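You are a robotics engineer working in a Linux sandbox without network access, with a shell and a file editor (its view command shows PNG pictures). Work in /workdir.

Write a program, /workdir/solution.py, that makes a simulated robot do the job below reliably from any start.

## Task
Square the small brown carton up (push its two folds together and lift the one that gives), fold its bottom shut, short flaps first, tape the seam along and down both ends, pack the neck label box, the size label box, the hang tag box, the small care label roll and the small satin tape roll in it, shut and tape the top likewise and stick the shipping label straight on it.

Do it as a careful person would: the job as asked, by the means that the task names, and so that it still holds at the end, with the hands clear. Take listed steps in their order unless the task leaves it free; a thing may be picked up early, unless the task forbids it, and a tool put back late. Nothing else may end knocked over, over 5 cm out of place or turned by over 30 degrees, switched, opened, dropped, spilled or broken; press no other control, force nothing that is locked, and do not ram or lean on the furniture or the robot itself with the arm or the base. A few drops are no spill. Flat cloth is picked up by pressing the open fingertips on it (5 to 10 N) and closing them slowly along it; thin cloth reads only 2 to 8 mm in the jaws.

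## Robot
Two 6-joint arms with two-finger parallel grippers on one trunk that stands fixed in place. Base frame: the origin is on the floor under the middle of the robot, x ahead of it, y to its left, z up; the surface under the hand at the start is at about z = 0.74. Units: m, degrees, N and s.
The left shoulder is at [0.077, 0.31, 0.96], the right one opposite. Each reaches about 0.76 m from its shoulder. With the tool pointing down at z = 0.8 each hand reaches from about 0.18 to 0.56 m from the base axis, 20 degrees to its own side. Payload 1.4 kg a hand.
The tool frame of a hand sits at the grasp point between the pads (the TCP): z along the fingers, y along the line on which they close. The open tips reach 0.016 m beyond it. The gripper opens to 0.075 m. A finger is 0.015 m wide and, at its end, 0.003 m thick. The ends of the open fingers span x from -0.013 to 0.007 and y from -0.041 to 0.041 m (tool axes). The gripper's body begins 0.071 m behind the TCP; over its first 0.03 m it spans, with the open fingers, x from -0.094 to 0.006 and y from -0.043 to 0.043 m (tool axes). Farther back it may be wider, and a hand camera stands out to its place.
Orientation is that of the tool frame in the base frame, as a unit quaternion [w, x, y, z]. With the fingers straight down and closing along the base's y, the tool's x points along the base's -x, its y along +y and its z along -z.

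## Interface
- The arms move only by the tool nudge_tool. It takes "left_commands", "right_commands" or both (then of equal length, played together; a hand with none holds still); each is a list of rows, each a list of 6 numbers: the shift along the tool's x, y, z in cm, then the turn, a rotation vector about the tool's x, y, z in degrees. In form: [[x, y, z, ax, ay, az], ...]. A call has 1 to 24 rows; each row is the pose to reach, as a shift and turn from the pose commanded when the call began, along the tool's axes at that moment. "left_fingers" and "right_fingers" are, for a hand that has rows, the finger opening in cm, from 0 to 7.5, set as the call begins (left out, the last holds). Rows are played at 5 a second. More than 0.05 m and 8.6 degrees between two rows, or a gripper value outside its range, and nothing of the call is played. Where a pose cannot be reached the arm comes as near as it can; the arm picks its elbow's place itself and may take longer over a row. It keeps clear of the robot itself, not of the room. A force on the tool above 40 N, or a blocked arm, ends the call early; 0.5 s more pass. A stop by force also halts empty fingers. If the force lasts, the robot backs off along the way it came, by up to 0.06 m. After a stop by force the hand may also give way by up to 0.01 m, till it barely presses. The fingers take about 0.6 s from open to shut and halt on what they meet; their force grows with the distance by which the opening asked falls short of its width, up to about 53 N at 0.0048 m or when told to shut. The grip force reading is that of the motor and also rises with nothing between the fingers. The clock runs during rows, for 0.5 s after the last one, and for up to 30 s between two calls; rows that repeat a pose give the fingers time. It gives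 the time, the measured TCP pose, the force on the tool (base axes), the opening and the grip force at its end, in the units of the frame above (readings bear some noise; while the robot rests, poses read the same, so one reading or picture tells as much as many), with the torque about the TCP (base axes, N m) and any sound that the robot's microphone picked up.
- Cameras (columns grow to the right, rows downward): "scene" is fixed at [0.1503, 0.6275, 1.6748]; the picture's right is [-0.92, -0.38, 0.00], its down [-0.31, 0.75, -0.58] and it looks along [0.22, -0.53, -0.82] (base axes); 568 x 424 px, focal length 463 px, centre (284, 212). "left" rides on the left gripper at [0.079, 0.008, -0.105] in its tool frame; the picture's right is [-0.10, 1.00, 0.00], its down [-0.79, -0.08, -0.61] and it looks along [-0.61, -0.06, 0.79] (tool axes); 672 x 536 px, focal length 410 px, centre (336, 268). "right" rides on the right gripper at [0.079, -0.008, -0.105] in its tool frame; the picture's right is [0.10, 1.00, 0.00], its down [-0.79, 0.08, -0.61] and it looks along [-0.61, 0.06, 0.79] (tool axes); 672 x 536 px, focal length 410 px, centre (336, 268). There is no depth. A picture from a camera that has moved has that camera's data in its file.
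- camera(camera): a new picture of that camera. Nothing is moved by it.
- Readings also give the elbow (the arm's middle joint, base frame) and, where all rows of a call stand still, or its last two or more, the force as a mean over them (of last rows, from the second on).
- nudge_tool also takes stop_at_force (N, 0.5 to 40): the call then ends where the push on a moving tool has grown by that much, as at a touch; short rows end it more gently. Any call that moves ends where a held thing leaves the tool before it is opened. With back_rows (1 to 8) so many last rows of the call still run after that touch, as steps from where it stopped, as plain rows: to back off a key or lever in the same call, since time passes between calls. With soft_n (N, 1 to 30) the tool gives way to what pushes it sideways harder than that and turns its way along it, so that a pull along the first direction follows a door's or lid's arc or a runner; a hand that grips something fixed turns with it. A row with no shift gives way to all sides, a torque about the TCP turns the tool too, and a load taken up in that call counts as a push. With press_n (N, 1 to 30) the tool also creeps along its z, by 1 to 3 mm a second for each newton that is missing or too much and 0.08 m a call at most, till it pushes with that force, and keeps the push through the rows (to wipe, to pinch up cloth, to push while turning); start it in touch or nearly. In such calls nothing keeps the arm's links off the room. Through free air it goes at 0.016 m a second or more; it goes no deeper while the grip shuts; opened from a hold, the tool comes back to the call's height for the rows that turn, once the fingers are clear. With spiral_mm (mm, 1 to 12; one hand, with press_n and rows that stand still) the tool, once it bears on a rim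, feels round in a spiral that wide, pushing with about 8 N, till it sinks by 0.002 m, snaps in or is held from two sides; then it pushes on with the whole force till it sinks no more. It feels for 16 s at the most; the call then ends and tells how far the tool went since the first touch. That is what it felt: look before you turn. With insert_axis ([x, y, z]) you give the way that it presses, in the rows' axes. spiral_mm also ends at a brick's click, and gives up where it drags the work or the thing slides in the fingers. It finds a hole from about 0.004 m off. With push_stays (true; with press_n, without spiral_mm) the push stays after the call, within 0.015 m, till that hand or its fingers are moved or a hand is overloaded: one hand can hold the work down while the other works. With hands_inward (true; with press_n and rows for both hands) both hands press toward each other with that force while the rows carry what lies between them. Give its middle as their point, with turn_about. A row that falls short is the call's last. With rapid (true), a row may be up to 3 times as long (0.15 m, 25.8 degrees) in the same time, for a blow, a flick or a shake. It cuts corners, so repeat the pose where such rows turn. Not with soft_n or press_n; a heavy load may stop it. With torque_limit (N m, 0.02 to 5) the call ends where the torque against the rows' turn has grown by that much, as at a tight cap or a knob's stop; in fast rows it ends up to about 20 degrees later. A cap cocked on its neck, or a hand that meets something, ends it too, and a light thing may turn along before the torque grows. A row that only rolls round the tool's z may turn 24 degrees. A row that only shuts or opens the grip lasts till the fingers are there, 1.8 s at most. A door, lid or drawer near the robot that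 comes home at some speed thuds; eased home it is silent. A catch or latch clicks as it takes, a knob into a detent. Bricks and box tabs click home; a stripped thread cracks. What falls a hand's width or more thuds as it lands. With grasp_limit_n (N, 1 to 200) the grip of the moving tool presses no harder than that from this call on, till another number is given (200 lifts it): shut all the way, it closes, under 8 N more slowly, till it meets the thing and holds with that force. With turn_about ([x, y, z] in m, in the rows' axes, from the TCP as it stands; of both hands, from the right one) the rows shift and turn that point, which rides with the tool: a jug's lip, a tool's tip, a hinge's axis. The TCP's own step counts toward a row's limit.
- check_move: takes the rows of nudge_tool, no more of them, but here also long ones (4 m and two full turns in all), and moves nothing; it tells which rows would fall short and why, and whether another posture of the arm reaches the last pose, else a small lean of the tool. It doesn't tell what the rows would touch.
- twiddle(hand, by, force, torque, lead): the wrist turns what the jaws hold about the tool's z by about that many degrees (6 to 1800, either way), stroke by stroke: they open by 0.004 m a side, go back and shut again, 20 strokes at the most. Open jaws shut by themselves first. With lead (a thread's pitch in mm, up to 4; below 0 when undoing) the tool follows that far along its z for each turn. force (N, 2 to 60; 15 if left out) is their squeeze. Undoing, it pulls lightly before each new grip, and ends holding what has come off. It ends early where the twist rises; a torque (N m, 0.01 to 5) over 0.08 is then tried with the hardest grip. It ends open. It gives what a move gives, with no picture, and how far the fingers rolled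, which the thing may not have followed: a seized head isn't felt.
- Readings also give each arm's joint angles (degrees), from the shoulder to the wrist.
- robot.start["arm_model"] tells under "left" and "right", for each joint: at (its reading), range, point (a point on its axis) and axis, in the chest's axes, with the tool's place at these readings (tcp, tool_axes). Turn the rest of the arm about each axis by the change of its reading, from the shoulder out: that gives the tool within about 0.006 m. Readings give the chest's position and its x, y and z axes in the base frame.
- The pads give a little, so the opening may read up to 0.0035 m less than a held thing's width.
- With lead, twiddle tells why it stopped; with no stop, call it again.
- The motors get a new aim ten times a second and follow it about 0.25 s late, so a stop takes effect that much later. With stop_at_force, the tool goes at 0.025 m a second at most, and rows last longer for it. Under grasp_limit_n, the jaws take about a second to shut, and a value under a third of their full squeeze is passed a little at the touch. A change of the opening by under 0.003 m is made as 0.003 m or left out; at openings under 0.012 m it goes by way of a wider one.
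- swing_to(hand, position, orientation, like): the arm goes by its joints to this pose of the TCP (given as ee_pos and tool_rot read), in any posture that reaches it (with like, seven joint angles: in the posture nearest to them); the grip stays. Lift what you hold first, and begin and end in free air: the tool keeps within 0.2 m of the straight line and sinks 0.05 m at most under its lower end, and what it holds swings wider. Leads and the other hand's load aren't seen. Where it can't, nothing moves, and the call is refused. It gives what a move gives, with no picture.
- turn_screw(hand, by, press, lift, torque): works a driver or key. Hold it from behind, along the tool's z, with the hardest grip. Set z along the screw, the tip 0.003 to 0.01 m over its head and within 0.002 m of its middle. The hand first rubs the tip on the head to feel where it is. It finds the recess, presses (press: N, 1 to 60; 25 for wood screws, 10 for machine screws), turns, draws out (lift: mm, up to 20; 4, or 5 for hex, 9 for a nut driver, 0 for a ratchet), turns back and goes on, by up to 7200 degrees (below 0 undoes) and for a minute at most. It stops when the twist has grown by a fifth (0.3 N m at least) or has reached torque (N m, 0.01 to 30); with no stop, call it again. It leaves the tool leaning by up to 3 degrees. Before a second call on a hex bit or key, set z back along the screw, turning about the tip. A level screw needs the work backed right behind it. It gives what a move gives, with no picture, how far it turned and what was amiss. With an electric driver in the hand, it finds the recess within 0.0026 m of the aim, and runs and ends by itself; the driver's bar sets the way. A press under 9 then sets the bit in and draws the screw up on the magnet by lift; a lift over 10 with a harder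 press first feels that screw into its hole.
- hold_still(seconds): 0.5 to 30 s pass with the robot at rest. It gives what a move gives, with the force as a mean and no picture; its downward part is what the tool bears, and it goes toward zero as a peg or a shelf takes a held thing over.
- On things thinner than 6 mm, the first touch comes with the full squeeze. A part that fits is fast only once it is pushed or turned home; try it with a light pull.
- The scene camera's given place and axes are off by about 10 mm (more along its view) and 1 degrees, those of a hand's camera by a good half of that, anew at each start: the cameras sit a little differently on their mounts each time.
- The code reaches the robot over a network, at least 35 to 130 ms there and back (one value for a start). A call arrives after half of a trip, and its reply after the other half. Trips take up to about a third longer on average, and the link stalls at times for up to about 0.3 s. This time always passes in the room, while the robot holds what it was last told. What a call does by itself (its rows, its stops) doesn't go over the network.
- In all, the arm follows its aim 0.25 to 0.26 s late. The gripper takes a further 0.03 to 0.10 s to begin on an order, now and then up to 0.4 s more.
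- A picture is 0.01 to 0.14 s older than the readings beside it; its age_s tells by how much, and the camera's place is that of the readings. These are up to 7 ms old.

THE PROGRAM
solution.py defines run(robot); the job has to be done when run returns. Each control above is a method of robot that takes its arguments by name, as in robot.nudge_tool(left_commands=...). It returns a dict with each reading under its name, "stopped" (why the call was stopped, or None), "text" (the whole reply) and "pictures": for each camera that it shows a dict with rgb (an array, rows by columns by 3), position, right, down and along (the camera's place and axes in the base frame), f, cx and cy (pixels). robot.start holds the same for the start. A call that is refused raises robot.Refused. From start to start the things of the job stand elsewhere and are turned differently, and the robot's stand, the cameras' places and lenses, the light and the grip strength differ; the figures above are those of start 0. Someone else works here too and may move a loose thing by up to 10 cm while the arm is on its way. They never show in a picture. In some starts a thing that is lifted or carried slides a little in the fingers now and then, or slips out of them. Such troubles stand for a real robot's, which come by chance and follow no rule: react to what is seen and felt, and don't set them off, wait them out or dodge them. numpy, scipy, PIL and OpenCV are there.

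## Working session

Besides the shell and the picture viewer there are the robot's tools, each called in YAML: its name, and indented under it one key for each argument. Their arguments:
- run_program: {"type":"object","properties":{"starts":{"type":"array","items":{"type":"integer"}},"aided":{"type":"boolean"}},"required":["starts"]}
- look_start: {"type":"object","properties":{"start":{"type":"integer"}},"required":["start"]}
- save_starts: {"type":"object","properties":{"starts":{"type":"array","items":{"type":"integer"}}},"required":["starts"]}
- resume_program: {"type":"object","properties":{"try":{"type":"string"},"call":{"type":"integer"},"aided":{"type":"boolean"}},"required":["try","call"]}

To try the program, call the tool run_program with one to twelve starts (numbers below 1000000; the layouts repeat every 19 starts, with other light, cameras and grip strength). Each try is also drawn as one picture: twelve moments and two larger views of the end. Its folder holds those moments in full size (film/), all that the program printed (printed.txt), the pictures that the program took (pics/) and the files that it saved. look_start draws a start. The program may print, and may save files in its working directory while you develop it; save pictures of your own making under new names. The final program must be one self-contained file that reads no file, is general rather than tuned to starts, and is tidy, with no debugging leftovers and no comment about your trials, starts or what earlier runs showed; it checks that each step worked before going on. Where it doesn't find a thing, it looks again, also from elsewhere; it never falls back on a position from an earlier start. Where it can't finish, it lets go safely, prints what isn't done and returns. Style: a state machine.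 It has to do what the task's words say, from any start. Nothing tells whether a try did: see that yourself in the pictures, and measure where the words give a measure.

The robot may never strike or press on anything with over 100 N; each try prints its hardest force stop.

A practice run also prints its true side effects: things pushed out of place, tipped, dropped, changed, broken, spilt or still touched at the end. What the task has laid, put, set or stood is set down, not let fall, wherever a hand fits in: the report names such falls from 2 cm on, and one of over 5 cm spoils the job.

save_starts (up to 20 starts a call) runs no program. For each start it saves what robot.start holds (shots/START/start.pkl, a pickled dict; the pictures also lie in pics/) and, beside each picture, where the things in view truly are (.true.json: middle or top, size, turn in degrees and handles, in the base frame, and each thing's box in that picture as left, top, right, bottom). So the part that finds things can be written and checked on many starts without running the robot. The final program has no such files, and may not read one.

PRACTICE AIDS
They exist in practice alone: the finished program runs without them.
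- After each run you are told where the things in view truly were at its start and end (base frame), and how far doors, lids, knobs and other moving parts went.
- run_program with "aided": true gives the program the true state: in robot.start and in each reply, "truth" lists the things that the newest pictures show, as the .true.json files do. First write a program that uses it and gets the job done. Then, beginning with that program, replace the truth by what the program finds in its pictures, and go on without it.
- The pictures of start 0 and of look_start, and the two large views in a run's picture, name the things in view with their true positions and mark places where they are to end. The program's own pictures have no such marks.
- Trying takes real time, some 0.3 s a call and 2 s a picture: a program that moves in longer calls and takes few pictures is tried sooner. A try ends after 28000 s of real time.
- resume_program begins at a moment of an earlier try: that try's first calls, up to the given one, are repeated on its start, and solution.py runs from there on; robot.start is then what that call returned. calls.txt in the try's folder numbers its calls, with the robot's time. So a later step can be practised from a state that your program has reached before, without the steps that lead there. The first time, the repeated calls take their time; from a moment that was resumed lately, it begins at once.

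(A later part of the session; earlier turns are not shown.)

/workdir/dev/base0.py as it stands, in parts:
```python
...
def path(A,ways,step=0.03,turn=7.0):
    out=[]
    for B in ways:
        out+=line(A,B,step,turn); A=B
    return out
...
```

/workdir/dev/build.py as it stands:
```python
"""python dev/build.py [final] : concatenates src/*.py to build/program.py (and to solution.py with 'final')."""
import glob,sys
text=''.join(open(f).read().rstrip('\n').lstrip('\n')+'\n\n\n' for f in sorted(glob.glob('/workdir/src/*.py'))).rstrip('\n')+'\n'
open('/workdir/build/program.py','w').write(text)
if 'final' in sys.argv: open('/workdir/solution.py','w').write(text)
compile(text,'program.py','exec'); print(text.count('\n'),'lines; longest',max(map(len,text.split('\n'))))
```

```bash
cd /workdir && python dev/build.py && cat > solution.py <<'E'
import sys; sys.path.insert(0,'/workdir/dev')
import harness
def run(robot): harness.run(robot, until='clear_space', most=2)
E
cat src/i_handling.py src/j_layout.py
```

```text
2633 lines; longest 119
# ------------------------------------------------------------------------------ how the hands take the carton

DRAG_SPOTS = {'left': [(x, y) for y in (0.06, 0.0) for x in (-0.03, -0.08, 0.03, 0.09)],
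              'right': [(x, y) for y in (-0.19, -0.14) for x in (0.0, -0.06, 0.05, 0.1)]}
OVERBEND, SPRUNG, HANGING, SHUT = 112, 53, 44, 64


def drag_poses(arm, blanks, spot, turn):
    """The fingertips on one spot of the flat carton, as it passes through these places."""
    points = [blank.over(*spot, 0.009) for blank in blanks]
    return [tip_at(down(arm.bearing(point) + turn, 14 * cos(turn), -14 * sin(turn)), point) for point in points]


def fence_pose(tube, wall):
    """The left fingertips against the left fold of the lying tube; the hand leans off the rising wall."""
    lean = np.interp(wall, (20, 60, 100), (-13, -30, -52))
    return tip_at(down(tube.yaw, 0, lean), tube.over(0, LENGTH / 2 + 0.005, 0.001))


def arc_pose(tube, wall):
    """The right fingertips beside the right fold, which rises on an arc."""
    lean, out, low = (np.interp(wall, (2, 7, 30, 70, 130), values)
                      for values in ((-8, -8, 0, 12, 30), (6, 6, 5, 4, 12), (8, 6, 10, 16, 16)))
    fold = vec(0, -LENGTH / 2 - WIDTH * cos(wall), CARD + WIDTH * sin(wall))
    return tip_at(down(tube.yaw, 0, lean), tube.over(*(fold - vec(0, out, low) / 1000)))


def righting_poses(tube, stood, slant):
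    """The way in to the upper bottom flap of the lying tube, and the swing that stands it up."""
    def hand(pitch, yaw, point):
        return tip_at(rot_z(yaw) @ rot(EY, pitch) @ rot_z(slant) @ axes(EX, -EY), point)

    start = tube.over(-0.097, -WIDTH * cos(tube.wall), 1.5 * CARD + WIDTH * sin(tube.wall))
    end = stood.at(*stood.across / 2)
    entry = [hand(35, tube.yaw, start + tube.toward(d)) for d in ((-0.06, 0, 0.04), (-0.035, -0.01, 0), ZERO)]
    swing = [hand(35, tube.yaw, start + EZ * 0.045)]
    for pitch, height in ((42, 0.24), (60, 0.275), (80, 0.265), (93, 0.245), (93, 0.222)):
        share = np.interp(pitch, (35, 80), (0, 1))
        x, y, _ = start + (end - start) * share
        swing.append(hand(pitch, tube.yaw + (stood.yaw - tube.yaw) * share, vec(x, y, TABLE + height)))
    return entry, swing


def pinch_pose(arm, carton, lift=0.0):
    """The fingers about the standing short flap on the arm's side."""
    point = carton.at(0, arm.side * (LENGTH + CARD) / 2, SHORT_HINGE + FLAP - 0.028 + lift)
    return tip_at(down(carton.yaw + carton.wall - 90, 35), point)


def passing(start, end, step=0.015, turn=4.0):
    """The states through which a carton passes, the last one included."""
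    def state(carton):
        return vec(carton.x, carton.y, carton.yaw, carton.yaw + carton.wall)

    return [replace(end.placed(values), wall=values[3] - values[2])
            for values in steps(state(start), state(end), vec(step, step, turn, turn))]


def sheared(stood):
    """The standing tube pushed past square, to the stop of its folds, so that it then stays square."""
    return replace(stood, x=stood.x + 0.027, y=stood.y + 0.01, yaw=stood.yaw - 33, wall=138.0)


@dataclass(frozen=True)
class Fold:
    """Folds a flap by pressing the slanted edge of the shut fingers down on its free edge.

    The push is nearly vertical, so it pins the carton rather than shoving it. Lean, pitch and force are
    given at the flap angles KNOTS; bias is the share of the force that goes along the flap's edge.
    """
    flap: str
    along: float
    leans: tuple
    pitches: tuple
    forces: tuple
    bias: float = 0.0
    KNOTS, TILTS, EDGE = (0, 17, 45, 58, 80, 92), (16, 18, 18, 16, 6, 0), 0.021

    @property
    def short(self):
        return self.flap in ('left', 'right')

    def point(self, angle, out):
        """A point on the outside of the flap, that far from its hinge."""
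        o = FLAPS[self.flap]
        span, hinge, way = (LENGTH, SHORT_HINGE, EX) if self.short else (WIDTH, LONG_HINGE, EY)
        return (o * (span + CARD) / 2 + EZ * hinge + way * self.along
                + (EZ * cos(angle) - o * sin(angle)) * out + (o * cos(angle) + EZ * sin(angle)) * 0.002)

    def pose(self, carton, angle):
        o = FLAPS[self.flap]
        lean, pitch = (np.interp(angle, self.KNOTS, values) for values in (self.leans, self.pitches))
        R = rot(-EY if self.short else -EX, pitch) @ axes(o * sin(lean) - EZ * cos(lean), o)
        lower = -np.sign(R[2, 1]) * min(1, pitch / 10)
        slant = vec(-0.677, 0.13 * lower, -0.736)
        rise, run = R @ slant @ EZ, -R @ slant @ o
        flush, out = 90 - azimuth((run, rise)), FLAP - self.EDGE * math.hypot(run, rise)
        touch = self.point(min(angle, flush), FLAP) + self.point(max(angle, flush), out) - self.point(flush, out)
        return carton.frame @ pose(R, touch - R @ (vec(-0.003, 0.003 * lower, 0.017) + self.EDGE * slant))

    def push(self, carton, angle):
        tilt, force = (np.interp(angle, self.KNOTS, values) for values in (self.TILTS, self.forces))
        way = -FLAPS[self.flap] * sin(tilt) - EZ * cos(tilt) + (EX if self.short else EY) * self.bias
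        return carton.toward(way) * force

    def press(self, arm, carton, start, end):
        angles = steps(start, end, 6.5)
        return arm.along([self.pose(carton, a) for a in angles], [self.push(carton, a) for a in angles])


RIGHT_FOLD = Fold('right', -0.01, (26,) * 6, (24, 22, 18.5, 17, 14.5, 12.5), (2.5, 6.5, 4.8, 4, 3.5, 3.5), -0.12)
LEFT_FOLD = Fold('left', -0.023, (30, 30, 30, 30, 34, 37), (18, 15, 9.5, 7, 3, 3), (2.5, 6.5, 4.8, 4, 6, 6))
BRIDGE = Fold('left', -0.017, (31,) * 6, (6,) * 6, (3.5,) * 6)
FAR_FOLD = Fold('far', 0.084, (13, 13, 10, 5, -3, -5), (47, 48, 55, 60, 61, 60), (3, 9.5, 6.8, 6, 6.2, 7))
NEAR_FOLD = Fold('near', 0.055, (21, 21, 21, 22, 31, 35.5), (25, 25, 21, 18, 12, 12), (3, 10, 6.8, 6.6, 7.4, 8.4))


def pin_pose(carton):
    """The right fingertips on the far flap, to keep it shut while the near one is folded."""
    return tip_at(down(carton.yaw, 38, 30), carton.at(0.035, -0.085, LID))


def cage_pose(arm, carton, out=0.0, up=0.0):
    """The half open fingers about a corner of the shut carton; the two hands take opposite corners."""
    pitch, inset = (22, 0.013) if arm.side > 0 else (31, 0.011)
    corner = vec(-WIDTH / 2 - CARD, LENGTH / 2 + CARD, 0) + unit(EX - EY) * (inset - out)
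    point = carton.at(*corner * arm.side + EZ * (LID - 0.019 + up))
    return tip_at(rot(rot_z(arm.bearing(point)) @ -EY, pitch) @ down(carton.yaw - 45), point)


SPIT_GRIP, SPIT_CLEAR, SPIT_DOWN, SPIT_ROLL = 0.105, 0.15, 0.074, 165


def spit_pose(arm, carton, height, roll, out=0.0):
    """The shut fingertips on an end wall, by which the hands roll the carton over as on a spit."""
    z = -arm.side * EY * cos(15) + (EX * sin(55) - EZ * cos(55)) * sin(15)
    R = rot_z(carton.yaw) @ axes(z, rot(EY, roll - 60) @ -EZ)
    return tip_at(R, carton.over(0, arm.side * (LENGTH / 2 + CARD + out), height))


# ------------------------------------------------------------------- how they take the gun, goods and label

HOVER = 0.045
TURNING_GRIP = pose(rot(EY, -12) @ np.diag([-1.0, 1, -1]), (-0.085, -0.019, -0.003))
TAPING_GRIP = pose(np.diag([1.0, -1, -1]), (-0.037, -0.019, -0.005))
ROLLER = vec(0.1415, -0.0505, 0)
GUN_LOAD, GUN_SAG, HANDLE = (0.45, vec(0.062, -0.01, 0)), vec(0.002, 0.002, 0.007), 0.022
GUN_BALLS = np.array([(*apply(inverse(TAPING_GRIP), ball[:3]), ball[3]) for ball in (
    *((0.038 + 0.03 * cos(a), 0.008 + 0.03 * sin(a), 0, 0.03) for a in range(0, 360, 60)),
    *((*ROLLER[:2], z, 0.014) for z in (-0.015, 0.015)), (0.12, -0.03, 0, 0.028),
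    *((x, -0.019, 0, 0.02) for x in (-0.14, -0.11, -0.08, -0.05)))])

# The roller's way: its place along the seam and over the top, the gun's lean, and the push along and up.
TAPE_START = np.array([(-0.16, 0, -10, 0, 0), (-0.14, -0.041, -10, 0, 0), (-0.1255, -0.041, -10, 1, 0)])
TAPE_CATCH = np.array([(-0.1255, -0.041, -10, 5, 0), (-0.1255, -0.03, -10, 5, 0)])
TAPE_RISE = np.array([TAPE_CATCH[-1], (-0.1255, -0.004, -8, 3.5, 0), (-0.1255, 0.016, -5, 0, 0),
                      (-0.11, 0.02, 0, 0, 0), (-0.108, 0.012, 0, 0, -5), (-0.03, 0.012, 5, 1, -5)])
TAPE_FALL = np.array([TAPE_RISE[-1], (0.03, 0.012, 20, 0, -5), (0.07, 0.012, 54, 0, -5), (0.1, 0.012, 54, 0, -5),
                      (0.112, 0.012, 54, 0, -3), (0.13, 0.004, 54, 0, 0), (0.13, -0.01, 54, 0, 0),
                      (0.1255, -0.01, 54, -4.5, -1), (0.1255, -0.043, 54, -4.5, 0)])
TAPE_CUT = np.array([TAPE_FALL[-1], (0.1255, -0.043, 54, 0, 0), (0.14, -0.043, 54, 0, 0)])


def taping_pose(carton, along, over, lean):
    R = np.column_stack([(0, -sin(lean), -cos(lean)), (0, -cos(lean), sin(lean)), -EX])
    return shifted(carton.frame @ pose(R, vec(0, along, LID + over) - R @ ROLLER) @ TAPING_GRIP, GUN_SAG)


def rolling(arm, carton, way, step):
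    rows = [row for a, b in zip(way, way[1:]) for row in steps(a, b, vec(step, step, 5, 9, 9))]
    poses = [taping_pose(carton, *row[:3]) for row in rows]
    forces = [carton.toward((0, *row[3:])) for row in rows]
    lever = apply(inverse(TAPING_GRIP), ROLLER)
    return arm.along(poses, [np.r_[force, np.cross(T[:3, :3] @ lever, force)] for T, force in zip(poses, forces)])


ANCHOR_PUSH = -13 * EZ


def anchor_poses(carton):
    """Ways for the left hand to pin the carton beside the seam while the gun rolls down the left end."""
    return [tip_at(down(carton.yaw + yaw, pitch) @ rot_z(roll), carton.at(0.062, 0.097, LID))
            for yaw in (-120, -112, -127) for pitch in (57, 50, 64) for roll in (-15, -30, -45, 0)]


@dataclass(frozen=True)
class Grasp:
    """A hand about a good, across its width; the fingers point along its x, that far beyond its middle.

    A hand that comes askew turns the good into line as it shuts.
    """
    arm: Arm
    good: Good
    pitch: float
    offset: float = 0.0
    skew: float = 0.0

    @property
    def opening(self):
        return OPEN if self.skew else min(OPEN, self.good.size[1] + 0.022)

    def aligned(self, good):
        x, y, _ = good.over(self.offset, 0, 0) - rot_z(good.yaw + self.skew) @ EX * self.offset
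        return good.placed((x, y, good.yaw + self.skew))

    def pose(self, good):
        point = good.at(self.offset + 0.007 * math.tan(rad(max(self.pitch, 0))), 0, good.size[2] - 0.016)
        return tip_at(down(good.yaw, self.pitch), point)

    def reach(self, good=None):
        T = self.pose(good or self.aligned(self.good))
        return Reach(self.arm, [T, raised(T, 0.03)], self.opening, gap=0.006)


@dataclass(frozen=True)
class Berth:
    """A good's place on the carton's middle line: how far right of its middle and how far above its floor."""
    along: float
    layer: float
    pitch: float
    offset: float

    def holding(self, good, carton):
        x, y, z = carton.over(0, -self.along, 2 * CARD + 0.0005 + self.layer)
        return replace(good, x=x, y=y, yaw=carton.yaw - 90, base=z)


BERTHS = {'neck label box': Berth(0.058, 0, 46, 0.018), 'size label box': Berth(0.069, 0.034, 46, 0.007),
          'hang tag box': Berth(-0.044, 0, -3, 0.031), 'care label roll': Berth(-0.004, 0.036, 3, 0),
          'satin tape roll': Berth(-0.066, 0.036, -7, 0)}


def threaded(arm, start, width, held, carton):
    """Poses from inside the carton up past its standing flaps, each as clear of them as reach allows."""
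    changes = np.array(list(itertools.product(np.linspace(-1, 1, 5), (-1, 0, 1), np.linspace(-1, 1, 5), (-1, 0, 1))))
    ahead, aside, boxes, poses = carton.toward(EY), carton.toward(EX), carton.boxes()[:8], [start]
    shifts = changes[:, :2] @ (0.01 * ahead, 0.004 * aside) + EZ * 0.018
    turns = turned(changes[:, 2:] @ (5 * aside, 2 * ahead))
    while poses[-1][2, 3] < TABLE + 0.235:
        R, p = turns @ poses[-1][:3, :3], poses[-1][:3, 3] + shifts
        Q, room = arm.solve(R, p)
        gaps = box_gaps(*arm.balls(Q, width, held), boxes).min(1)
        merit = (np.minimum(gaps, 0.016) / 0.003 + np.minimum(room, 12) / 2
                 + np.minimum(arm.solve(R, p + EZ * 0.04)[1], 12) / 8 - 0.1 * (changes ** 2).sum(1))
        poses.append(pose(R[np.argmax(merit)], p[np.argmax(merit)]))
    return poses


LABEL_PINCH, LABEL_ACROSS = 0.018, 0.038


def peeling_poses(label, slant):
    """The way in to the overhanging end of the label, and the way off the feeder with it."""
    R = rot_z(label.yaw + slant) @ rot(EY, 18) @ axes(EX, EY)
    return [tip_at(R, label.at(LABEL_PINCH - 0.05 - back, 0, up))
            for back, up in ((0.045, 0), (0, 0), (0.04, 0.02), (0.09, 0.06))]


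def laying_pose(carton, slant, up):
    """The right hand holding the label aslant, with its free end on the far flap."""
    R, free = rot_z(carton.yaw + 90) @ rot(EY, 28) @ rot_z(slant) @ axes(EX, EY), 0.1 - LABEL_PINCH
    return tip_at(R, carton.at(LABEL_ACROSS, 0.05 - free * cos(28), LID + free * sin(28) + up))


def stuck_label(carton):
    x, y, z = carton.at(LABEL_ACROSS, 0, LID)
    return Label(x, y, carton.yaw + 90, z)


def dab_pose(carton, along, across=0.0):
    return tip_at(down(carton.yaw - 90, 40), carton.at(LABEL_ACROSS + across, along, LID))
# --------------------------------------------------------------------------------- where each step takes place

SHIFTS = sorted(itertools.product(np.arange(-0.08, 0.061, 0.02), np.arange(-0.08, 0.161, 0.02), (0, -8, 8)))
GOODS_TOP = TABLE + 0.048


def gap(points, boxes):
    return box_gaps(points[None], 0.0, boxes).min()


def low(points):
    return KDTree(np.vstack([points[points[:, 2] < GOODS_TOP, :2], (9, 9)]))


def stood_up(blank):
    x, y, _ = blank.over(-0.037, 0.008, 0)
    return Carton(x, y, blank.yaw, 'inverted', HANGING)


class Layout:
    """Chooses a station for each step, within reach and clear of what must stay."""

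    def __init__(self, rig, scene, table):
        self.arms = self.left, self.right = rig.arms
        self.scene, self.table = scene, table
        gun = scene['tape gun']
        self.fixed = scene.boxes(scene['carton'], gun, *GOODS)
        self.parked = self.parking(gun)
        self.before, after = self.fixed + gun.boxes(), self.fixed + self.parked.boxes()
        self.blank = self.station(Carton(0.42, 0.01, -3), self.erecting, self.before)
        self.bottom = self.station(Carton(0.41, -0.02, 43, 'inverted', 90), self.closing, after)
        self.spit = self.station(Carton(0.39, 0.01, 0, 'inverted', 90), self.turning, after)
        self.top = self.station(Carton(0.41, -0.02, 43, 'upright', 90), self.closing, after)
        cartons = passing(sheared(stood_up(self.blank)), self.bottom) + passing(self.bottom, self.spit)
        points = [lattice(carton.boxes()) for carton in cartons]
        for cartons, reaches in (self.erecting(self.blank), self.closing(self.bottom), self.turning(self.spit)):
            points += [lattice(carton.boxes()) for carton in cartons] + [reach.points() for reach in reaches]
        self.needed = np.vstack(points)

    def merit(self, cartons, reaches, boxes):
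        points = lattice([box for carton in cartons for box in carton.boxes()], 0.04)
        value = min(1.0, gap(points, TRUNK + boxes) / 0.02,
                    1 + self.table.margin(np.array([carton.over(0, 0, 0) for carton in cartons])).min() / 0.04 - 3)
        return min([value] + [reach.ease(boxes) for reach in reaches])

    def station(self, nominal, script, boxes):
        def cost(carton):
            return 4 * math.dist(carton.place[:2], nominal.place[:2]) + abs(carton.yaw - nominal.yaw) / 60

        return easiest([nominal.placed(nominal.place + shift) for shift in SHIFTS],
                       lambda carton: self.merit(*script(carton), boxes), cost)[0]

    def erecting(self, blank):
        walls, stood = (2, 30, 70, OVERBEND), stood_up(blank)
        standing = [stood, replace(stood, yaw=stood.yaw - 5, wall=90.0), sheared(stood)]
        reaches = [Reach(self.left, [fence_pose(blank, wall) for wall in walls]),
                   Reach(self.right, [arc_pose(blank, wall) for wall in walls]),
                   Reach(self.right, sum(self.righting(replace(blank, wall=SPRUNG), stood), [])[2:], 0.05)]
        reaches += [Reach(arm, [pinch_pose(arm, carton, 0.01) for carton in standing], 0.04) for arm in self.arms]
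        return [replace(blank, wall=wall) for wall in walls] + standing, reaches

    def righting(self, tube, stood):
        def merit(parts):
            entry, swing = parts
            return min(self.right.room(entry[2:] + swing) / 8, 1, Reach(self.right, entry, 0.06).clearance([]))

        return max((righting_poses(tube, stood, slant) for slant in (30, 25, 35, 20, 40)), key=merit)

    def closing(self, carton):
        reaches = [Reach(arm, [pinch_pose(arm, carton, 0.01)], 0.04) for arm in self.arms]
        for arm, folds in ((self.right, (RIGHT_FOLD, LEFT_FOLD)), (self.left, (FAR_FOLD, NEAR_FOLD))):
            reaches += [Reach(arm, [fold.pose(carton, angle) for angle in (0, 20, 45, 95)])
                        for fold in folds]
        way = [*TAPE_START[:2], TAPE_RISE[3], *TAPE_FALL[[0, 2]], *TAPE_CUT[2:]]
        reaches += [Reach(self.right, [BRIDGE.pose(carton, 100), pin_pose(carton)]),
                    Reach(self.right, [taping_pose(carton, *row[:3]) for row in way], HANDLE, GUN_BALLS)]
        if carton.stance == 'inverted':
            reaches += self.caging(carton)
        else:
            slant = self.label_slant(self.scene['shipping label'], carton)
            reaches += [Reach(self.right, [laying_pose(carton, slant, up) for up in (-0.008, 0.04)], 0.015)]
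        return [carton], reaches

    def caging(self, carton):
        return [Reach(arm, [cage_pose(arm, carton), cage_pose(arm, carton, 0.015, 0.04)], 0.05) for arm in self.arms]

    def turning(self, carton):
        upright = replace(carton, stance='upright')
        stages = ((SPIT_GRIP, 0, 0.02), (SPIT_CLEAR, 0), (SPIT_CLEAR, 80), (SPIT_CLEAR, SPIT_ROLL),
                  (SPIT_DOWN, SPIT_ROLL), (SPIT_DOWN, SPIT_ROLL, 0.025))
        reaches = [Reach(arm, [spit_pose(arm, carton, *stage) for stage in stages]) for arm in self.arms]
        reaches += [Reach(arm, [pinch_pose(arm, upright, 0.01)], 0.04) for arm in self.arms]
        berths = [(good, BERTHS[good.name]) for good in GOODS]
        reaches.append(Reach(self.left, [Grasp(self.left, good, berth.pitch, berth.offset).pose(
            berth.holding(good, upright)) for good, berth in berths], 0.06))
        return [carton, upright], reaches + self.caging(carton)

    def label_slant(self, label, carton):
        """The angle at which the hand takes the label, so that it can both peel it off and lay it."""
        boxes = self.scene.boxes(carton, label, self.scene['label feeder'], self.parked, *GOODS)
        boxes += self.parked.boxes() + carton.shut().boxes()

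        def merit(slant):
            laying = [laying_pose(carton, slant, up) for up in (-0.008, 0.04)]
            return min(Reach(self.right, peeling_poses(label, slant), 0.03).ease(boxes), self.right.room(laying) / 6)

        return easiest(range(-60, 16, 15), merit, lambda slant: abs(slant + 30) / 200)[0]

    def parking(self, gun):
        """Where the gun waits, turned so that the wrist can take it the way round that taping needs."""
        shape = apply(inverse(gun.frame), lattice(gun.boxes()))

        def merit(place):
            grips = [place.frame @ grip for grip in (TURNING_GRIP, TAPING_GRIP)]
            value = min(Reach(self.right, grips + [raised(T, 0.05) for T in grips], 0.05).ease(self.fixed),
                        self.table.margin(place.at(0.04, 0, 0)) / 0.06,
                        1.5 + self.table.margin(apply(place.frame, shape)).min() / 0.06)
            way = [T @ inverse(TURNING_GRIP) for T in line(gun.frame @ TURNING_GRIP, grips[0], 0.03, 15)]
            return min(value, gap(np.vstack([apply(T, shape) for T in way]), self.fixed) / 0.025)

        def cost(place):
            inward = apply(place.frame, shape)[:, 1].max() + 0.35
            return math.dist(place.place[:2], gun.place[:2]) + 4 * max(0, inward) + abs(place.yaw - gun.yaw) / 500

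        spots = itertools.product(np.arange(-0.1, 0.53, 0.025), np.arange(-0.7, -0.39, 0.025))
        places = [Gun(x, y, gun.yaw + wrap(self.right.bearing(vec(x, y)) + turn - gun.yaw))
                  for x, y in spots for turn in (76, 90, -76)]
        return easiest(places, merit, cost)[0]

    def route(self, blank):
        """The places through which the flat carton is dragged to its station."""
        end = self.blank
        vias = (blank, replace(blank, yaw=end.yaw), replace(end, yaw=blank.yaw), replace(blank, y=end.y))
        routes = [passing(blank, via, turn=3) + passing(via, end, turn=3) for via in vias]
        return min(routes, key=lambda route: len(route) / 2000 + sum(
            max(0, 0.015 - gap(lattice(carton.boxes(), 0.04), self.before)) for carton in route))

    def keep_out(self, blank):
        """The points near the table that the carton and the hands pass before the packing."""
        points = np.vstack([self.needed, *(lattice(carton.boxes()) for carton in (blank, *self.route(blank)))])
        return low(points)

    def dragging(self, arm, route):
        options = [(k / 50 + abs(turn) / 200, drag_poses(arm, route, spot, turn))
                   for k, spot in enumerate(DRAG_SPOTS[arm.name]) for turn in (0, -45, 45)]
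        return easiest(options, lambda option: Reach(arm, option[1]).ease(self.before),
                       lambda option: option[0])[0][1]

    def anchor(self, carton):
        """The way of pinning the carton that leaves most room for the gun and the arm that holds it."""
        motion = rolling(self.right, carton, [*TAPE_FALL, *TAPE_CUT[1:]], 0.02)
        gun, walls = Body(self.right, motion.rows, HANDLE, GUN_BALLS, motion.push), self.scene.boxes(carton)

        def merit(T):
            ease = Reach(self.left, [T]).ease(FIXTURES + walls)
            if ease < 0:
                return ease - 1
            hand = Body(self.left, self.left.postures(T)[0], 0.0, pushes=[np.r_[ANCHOR_PUSH, ZERO]])
            return min(ease, hand.gap_to(gun).min() / 0.025)

        return easiest(anchor_poses(carton), merit)[0]


def grasps(arm, good, boxes, pitches=(10, 25, -5, 40, 52, -20), offsets=(0.0,), skews=(0.0,)):
    """The ways in which an arm can take a good as it stands, the plainest first."""
    bearing = arm.bearing(good.place)
    along = bearing + wrap(good.yaw - bearing, 180)
    yaws = [bearing + turn for turn in (0, -30, 30, -60, 60, -90, 90)] if good.round else [along, along + 180]
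    for skew, offset, yaw, pitch in itertools.product(skews, offsets, yaws, pitches):
        grasp = Grasp(arm, replace(good, yaw=yaw), pitch, offset, skew)
        if grasp.reach().ease(boxes) > 0.6:
            yield grasp


class Stowage:
    """Keeps the goods that wait to be packed out of the way, and where the left hand can fetch them."""
    DIRECT, HANDY, AWKWARD, STRANDED = range(4)

    def __init__(self, layout, waiting, carton, keep_out=None):
        self.arms, self.scene, self.table = layout.arms, layout.scene, layout.table
        self.waiting, self.carton = [self.scene[name] for name in waiting], carton
        self.keep_out = keep_out or low(lattice(carton.boxes()))

    def later(self, good):
        """What is on the table when it is this good's turn."""
        packed = self.waiting[:[other.name for other in self.waiting].index(good.name) + 1]
        return self.scene.boxes(self.carton, *packed) + self.carton.boxes()

    def fetching(self, good, boxes):
        """How easily the good is then fetched, and the grasp."""
        berth, (left, right) = BERTHS[good.name], self.arms
        for grade, ways in enumerate((grasps(left, good, boxes, [berth.pitch], [berth.offset]),
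                                      grasps(left, good, boxes), grasps(right, good, boxes))):
            for grasp in ways:
                return grade, grasp
        return self.STRANDED, None

    def in_the_way(self, good, margin=0.012):
        return self.keep_out.query(lattice(good.boxes())[:, :2])[0].min() < margin

    def misplaced(self):
        return [good for good in self.waiting
                if self.in_the_way(good) or self.fetching(good, self.later(good))[0] == self.STRANDED]

    def takings(self, good):
        """Some ways to take a good now, with either hand."""
        boxes, end = self.scene.boxes(good), good.size[0] / 2 - 0.014
        odd = {} if good.round else {'offsets': (0.0, -end, end), 'skews': (0, -15, 15, -25, 25)}
        ways = [grasp for arm in self.arms for grasp in itertools.islice(grasps(arm, good, boxes, **odd), 6)]
        return sorted(ways, key=lambda grasp: abs(grasp.skew) / 10 + bool(grasp.offset))

    def places(self, good):
        """Free places on the table for a good, turned in various ways."""
        left, boxes = self.arms[0], self.scene.boxes(good)
        points = lattice(TRUNK[:1] + boxes)
        taken = KDTree(points[points[:, 2] < TABLE + 0.2, :2])
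        spots = np.array(list(itertools.product(np.arange(0.2, 0.74, 0.02), np.arange(-0.4, 0.6, 0.02))))
        spots = spots[(self.table.margin(spots) > 0.03) & (taken.query(spots)[0] > 0.045)]
        for spot, turn in itertools.product(spots, (0,) if good.round else (0, -30, 30, -60, 60)):
            place = good.placed((*spot, left.bearing(spot) + turn))
            outline = place.solids()[0] if good.round else lattice(place.boxes(), 0.05)
            fresh = math.dist(spot, good.place[:2]) > 0.02 or abs(wrap(place.yaw - good.yaw, 180)) > 20
            if fresh and taken.query(outline[:, :2])[0].min() > 0.026 and self.table.margin(outline).min() > 0.01:
                yield place

    def relocation(self, good):
        """A grasp and a better place for a good, or None."""
        def badness(place):
            if self.in_the_way(place, 0.012 if place is good else 0.02):
                return 9
            hindering = any(lane.query(lattice(place.boxes())[:, :2])[0].min() < 0.015 for lane in lanes)
            return (0, 1, 2, 8)[self.fetching(place, later)[0]] + 1.5 * hindering

        def carrying(place):
            for grasp, turn in itertools.product(takings, (0, -40, 40) if good.round else (0, 180)):
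                bearing = grasp.arm.bearing(place.place)
                there = replace(place, yaw=bearing + turn + (0 if good.round else wrap(place.yaw - bearing, 180)))
                if grasp.reach(there).ease(now) > 0.8:
                    return grasp, there
            return None

        def merit(place):
            value = badness(place)
            return 1.0 - value if value < present and carrying(place) else -99.0

        def cost(place):
            return math.dist(place.place[:2], good.place[:2]) + 2 * max(0, 0.08 - self.table.margin(place.place))

        earlier = itertools.takewhile(lambda other: other.name != good.name, self.waiting)
        fetchings = [self.fetching(other, self.later(other))[1] for other in earlier if not self.in_the_way(other)]
        lanes = [low(grasp.reach().points()) for grasp in fetchings if grasp]
        now, later, takings = self.scene.boxes(good), self.later(good), self.takings(good)
        present, places = badness(good), list(self.places(good))
        place, value = easiest(places, merit, cost) if takings and places else (None, -99)
        return carrying(place) if value > -90 else None
```

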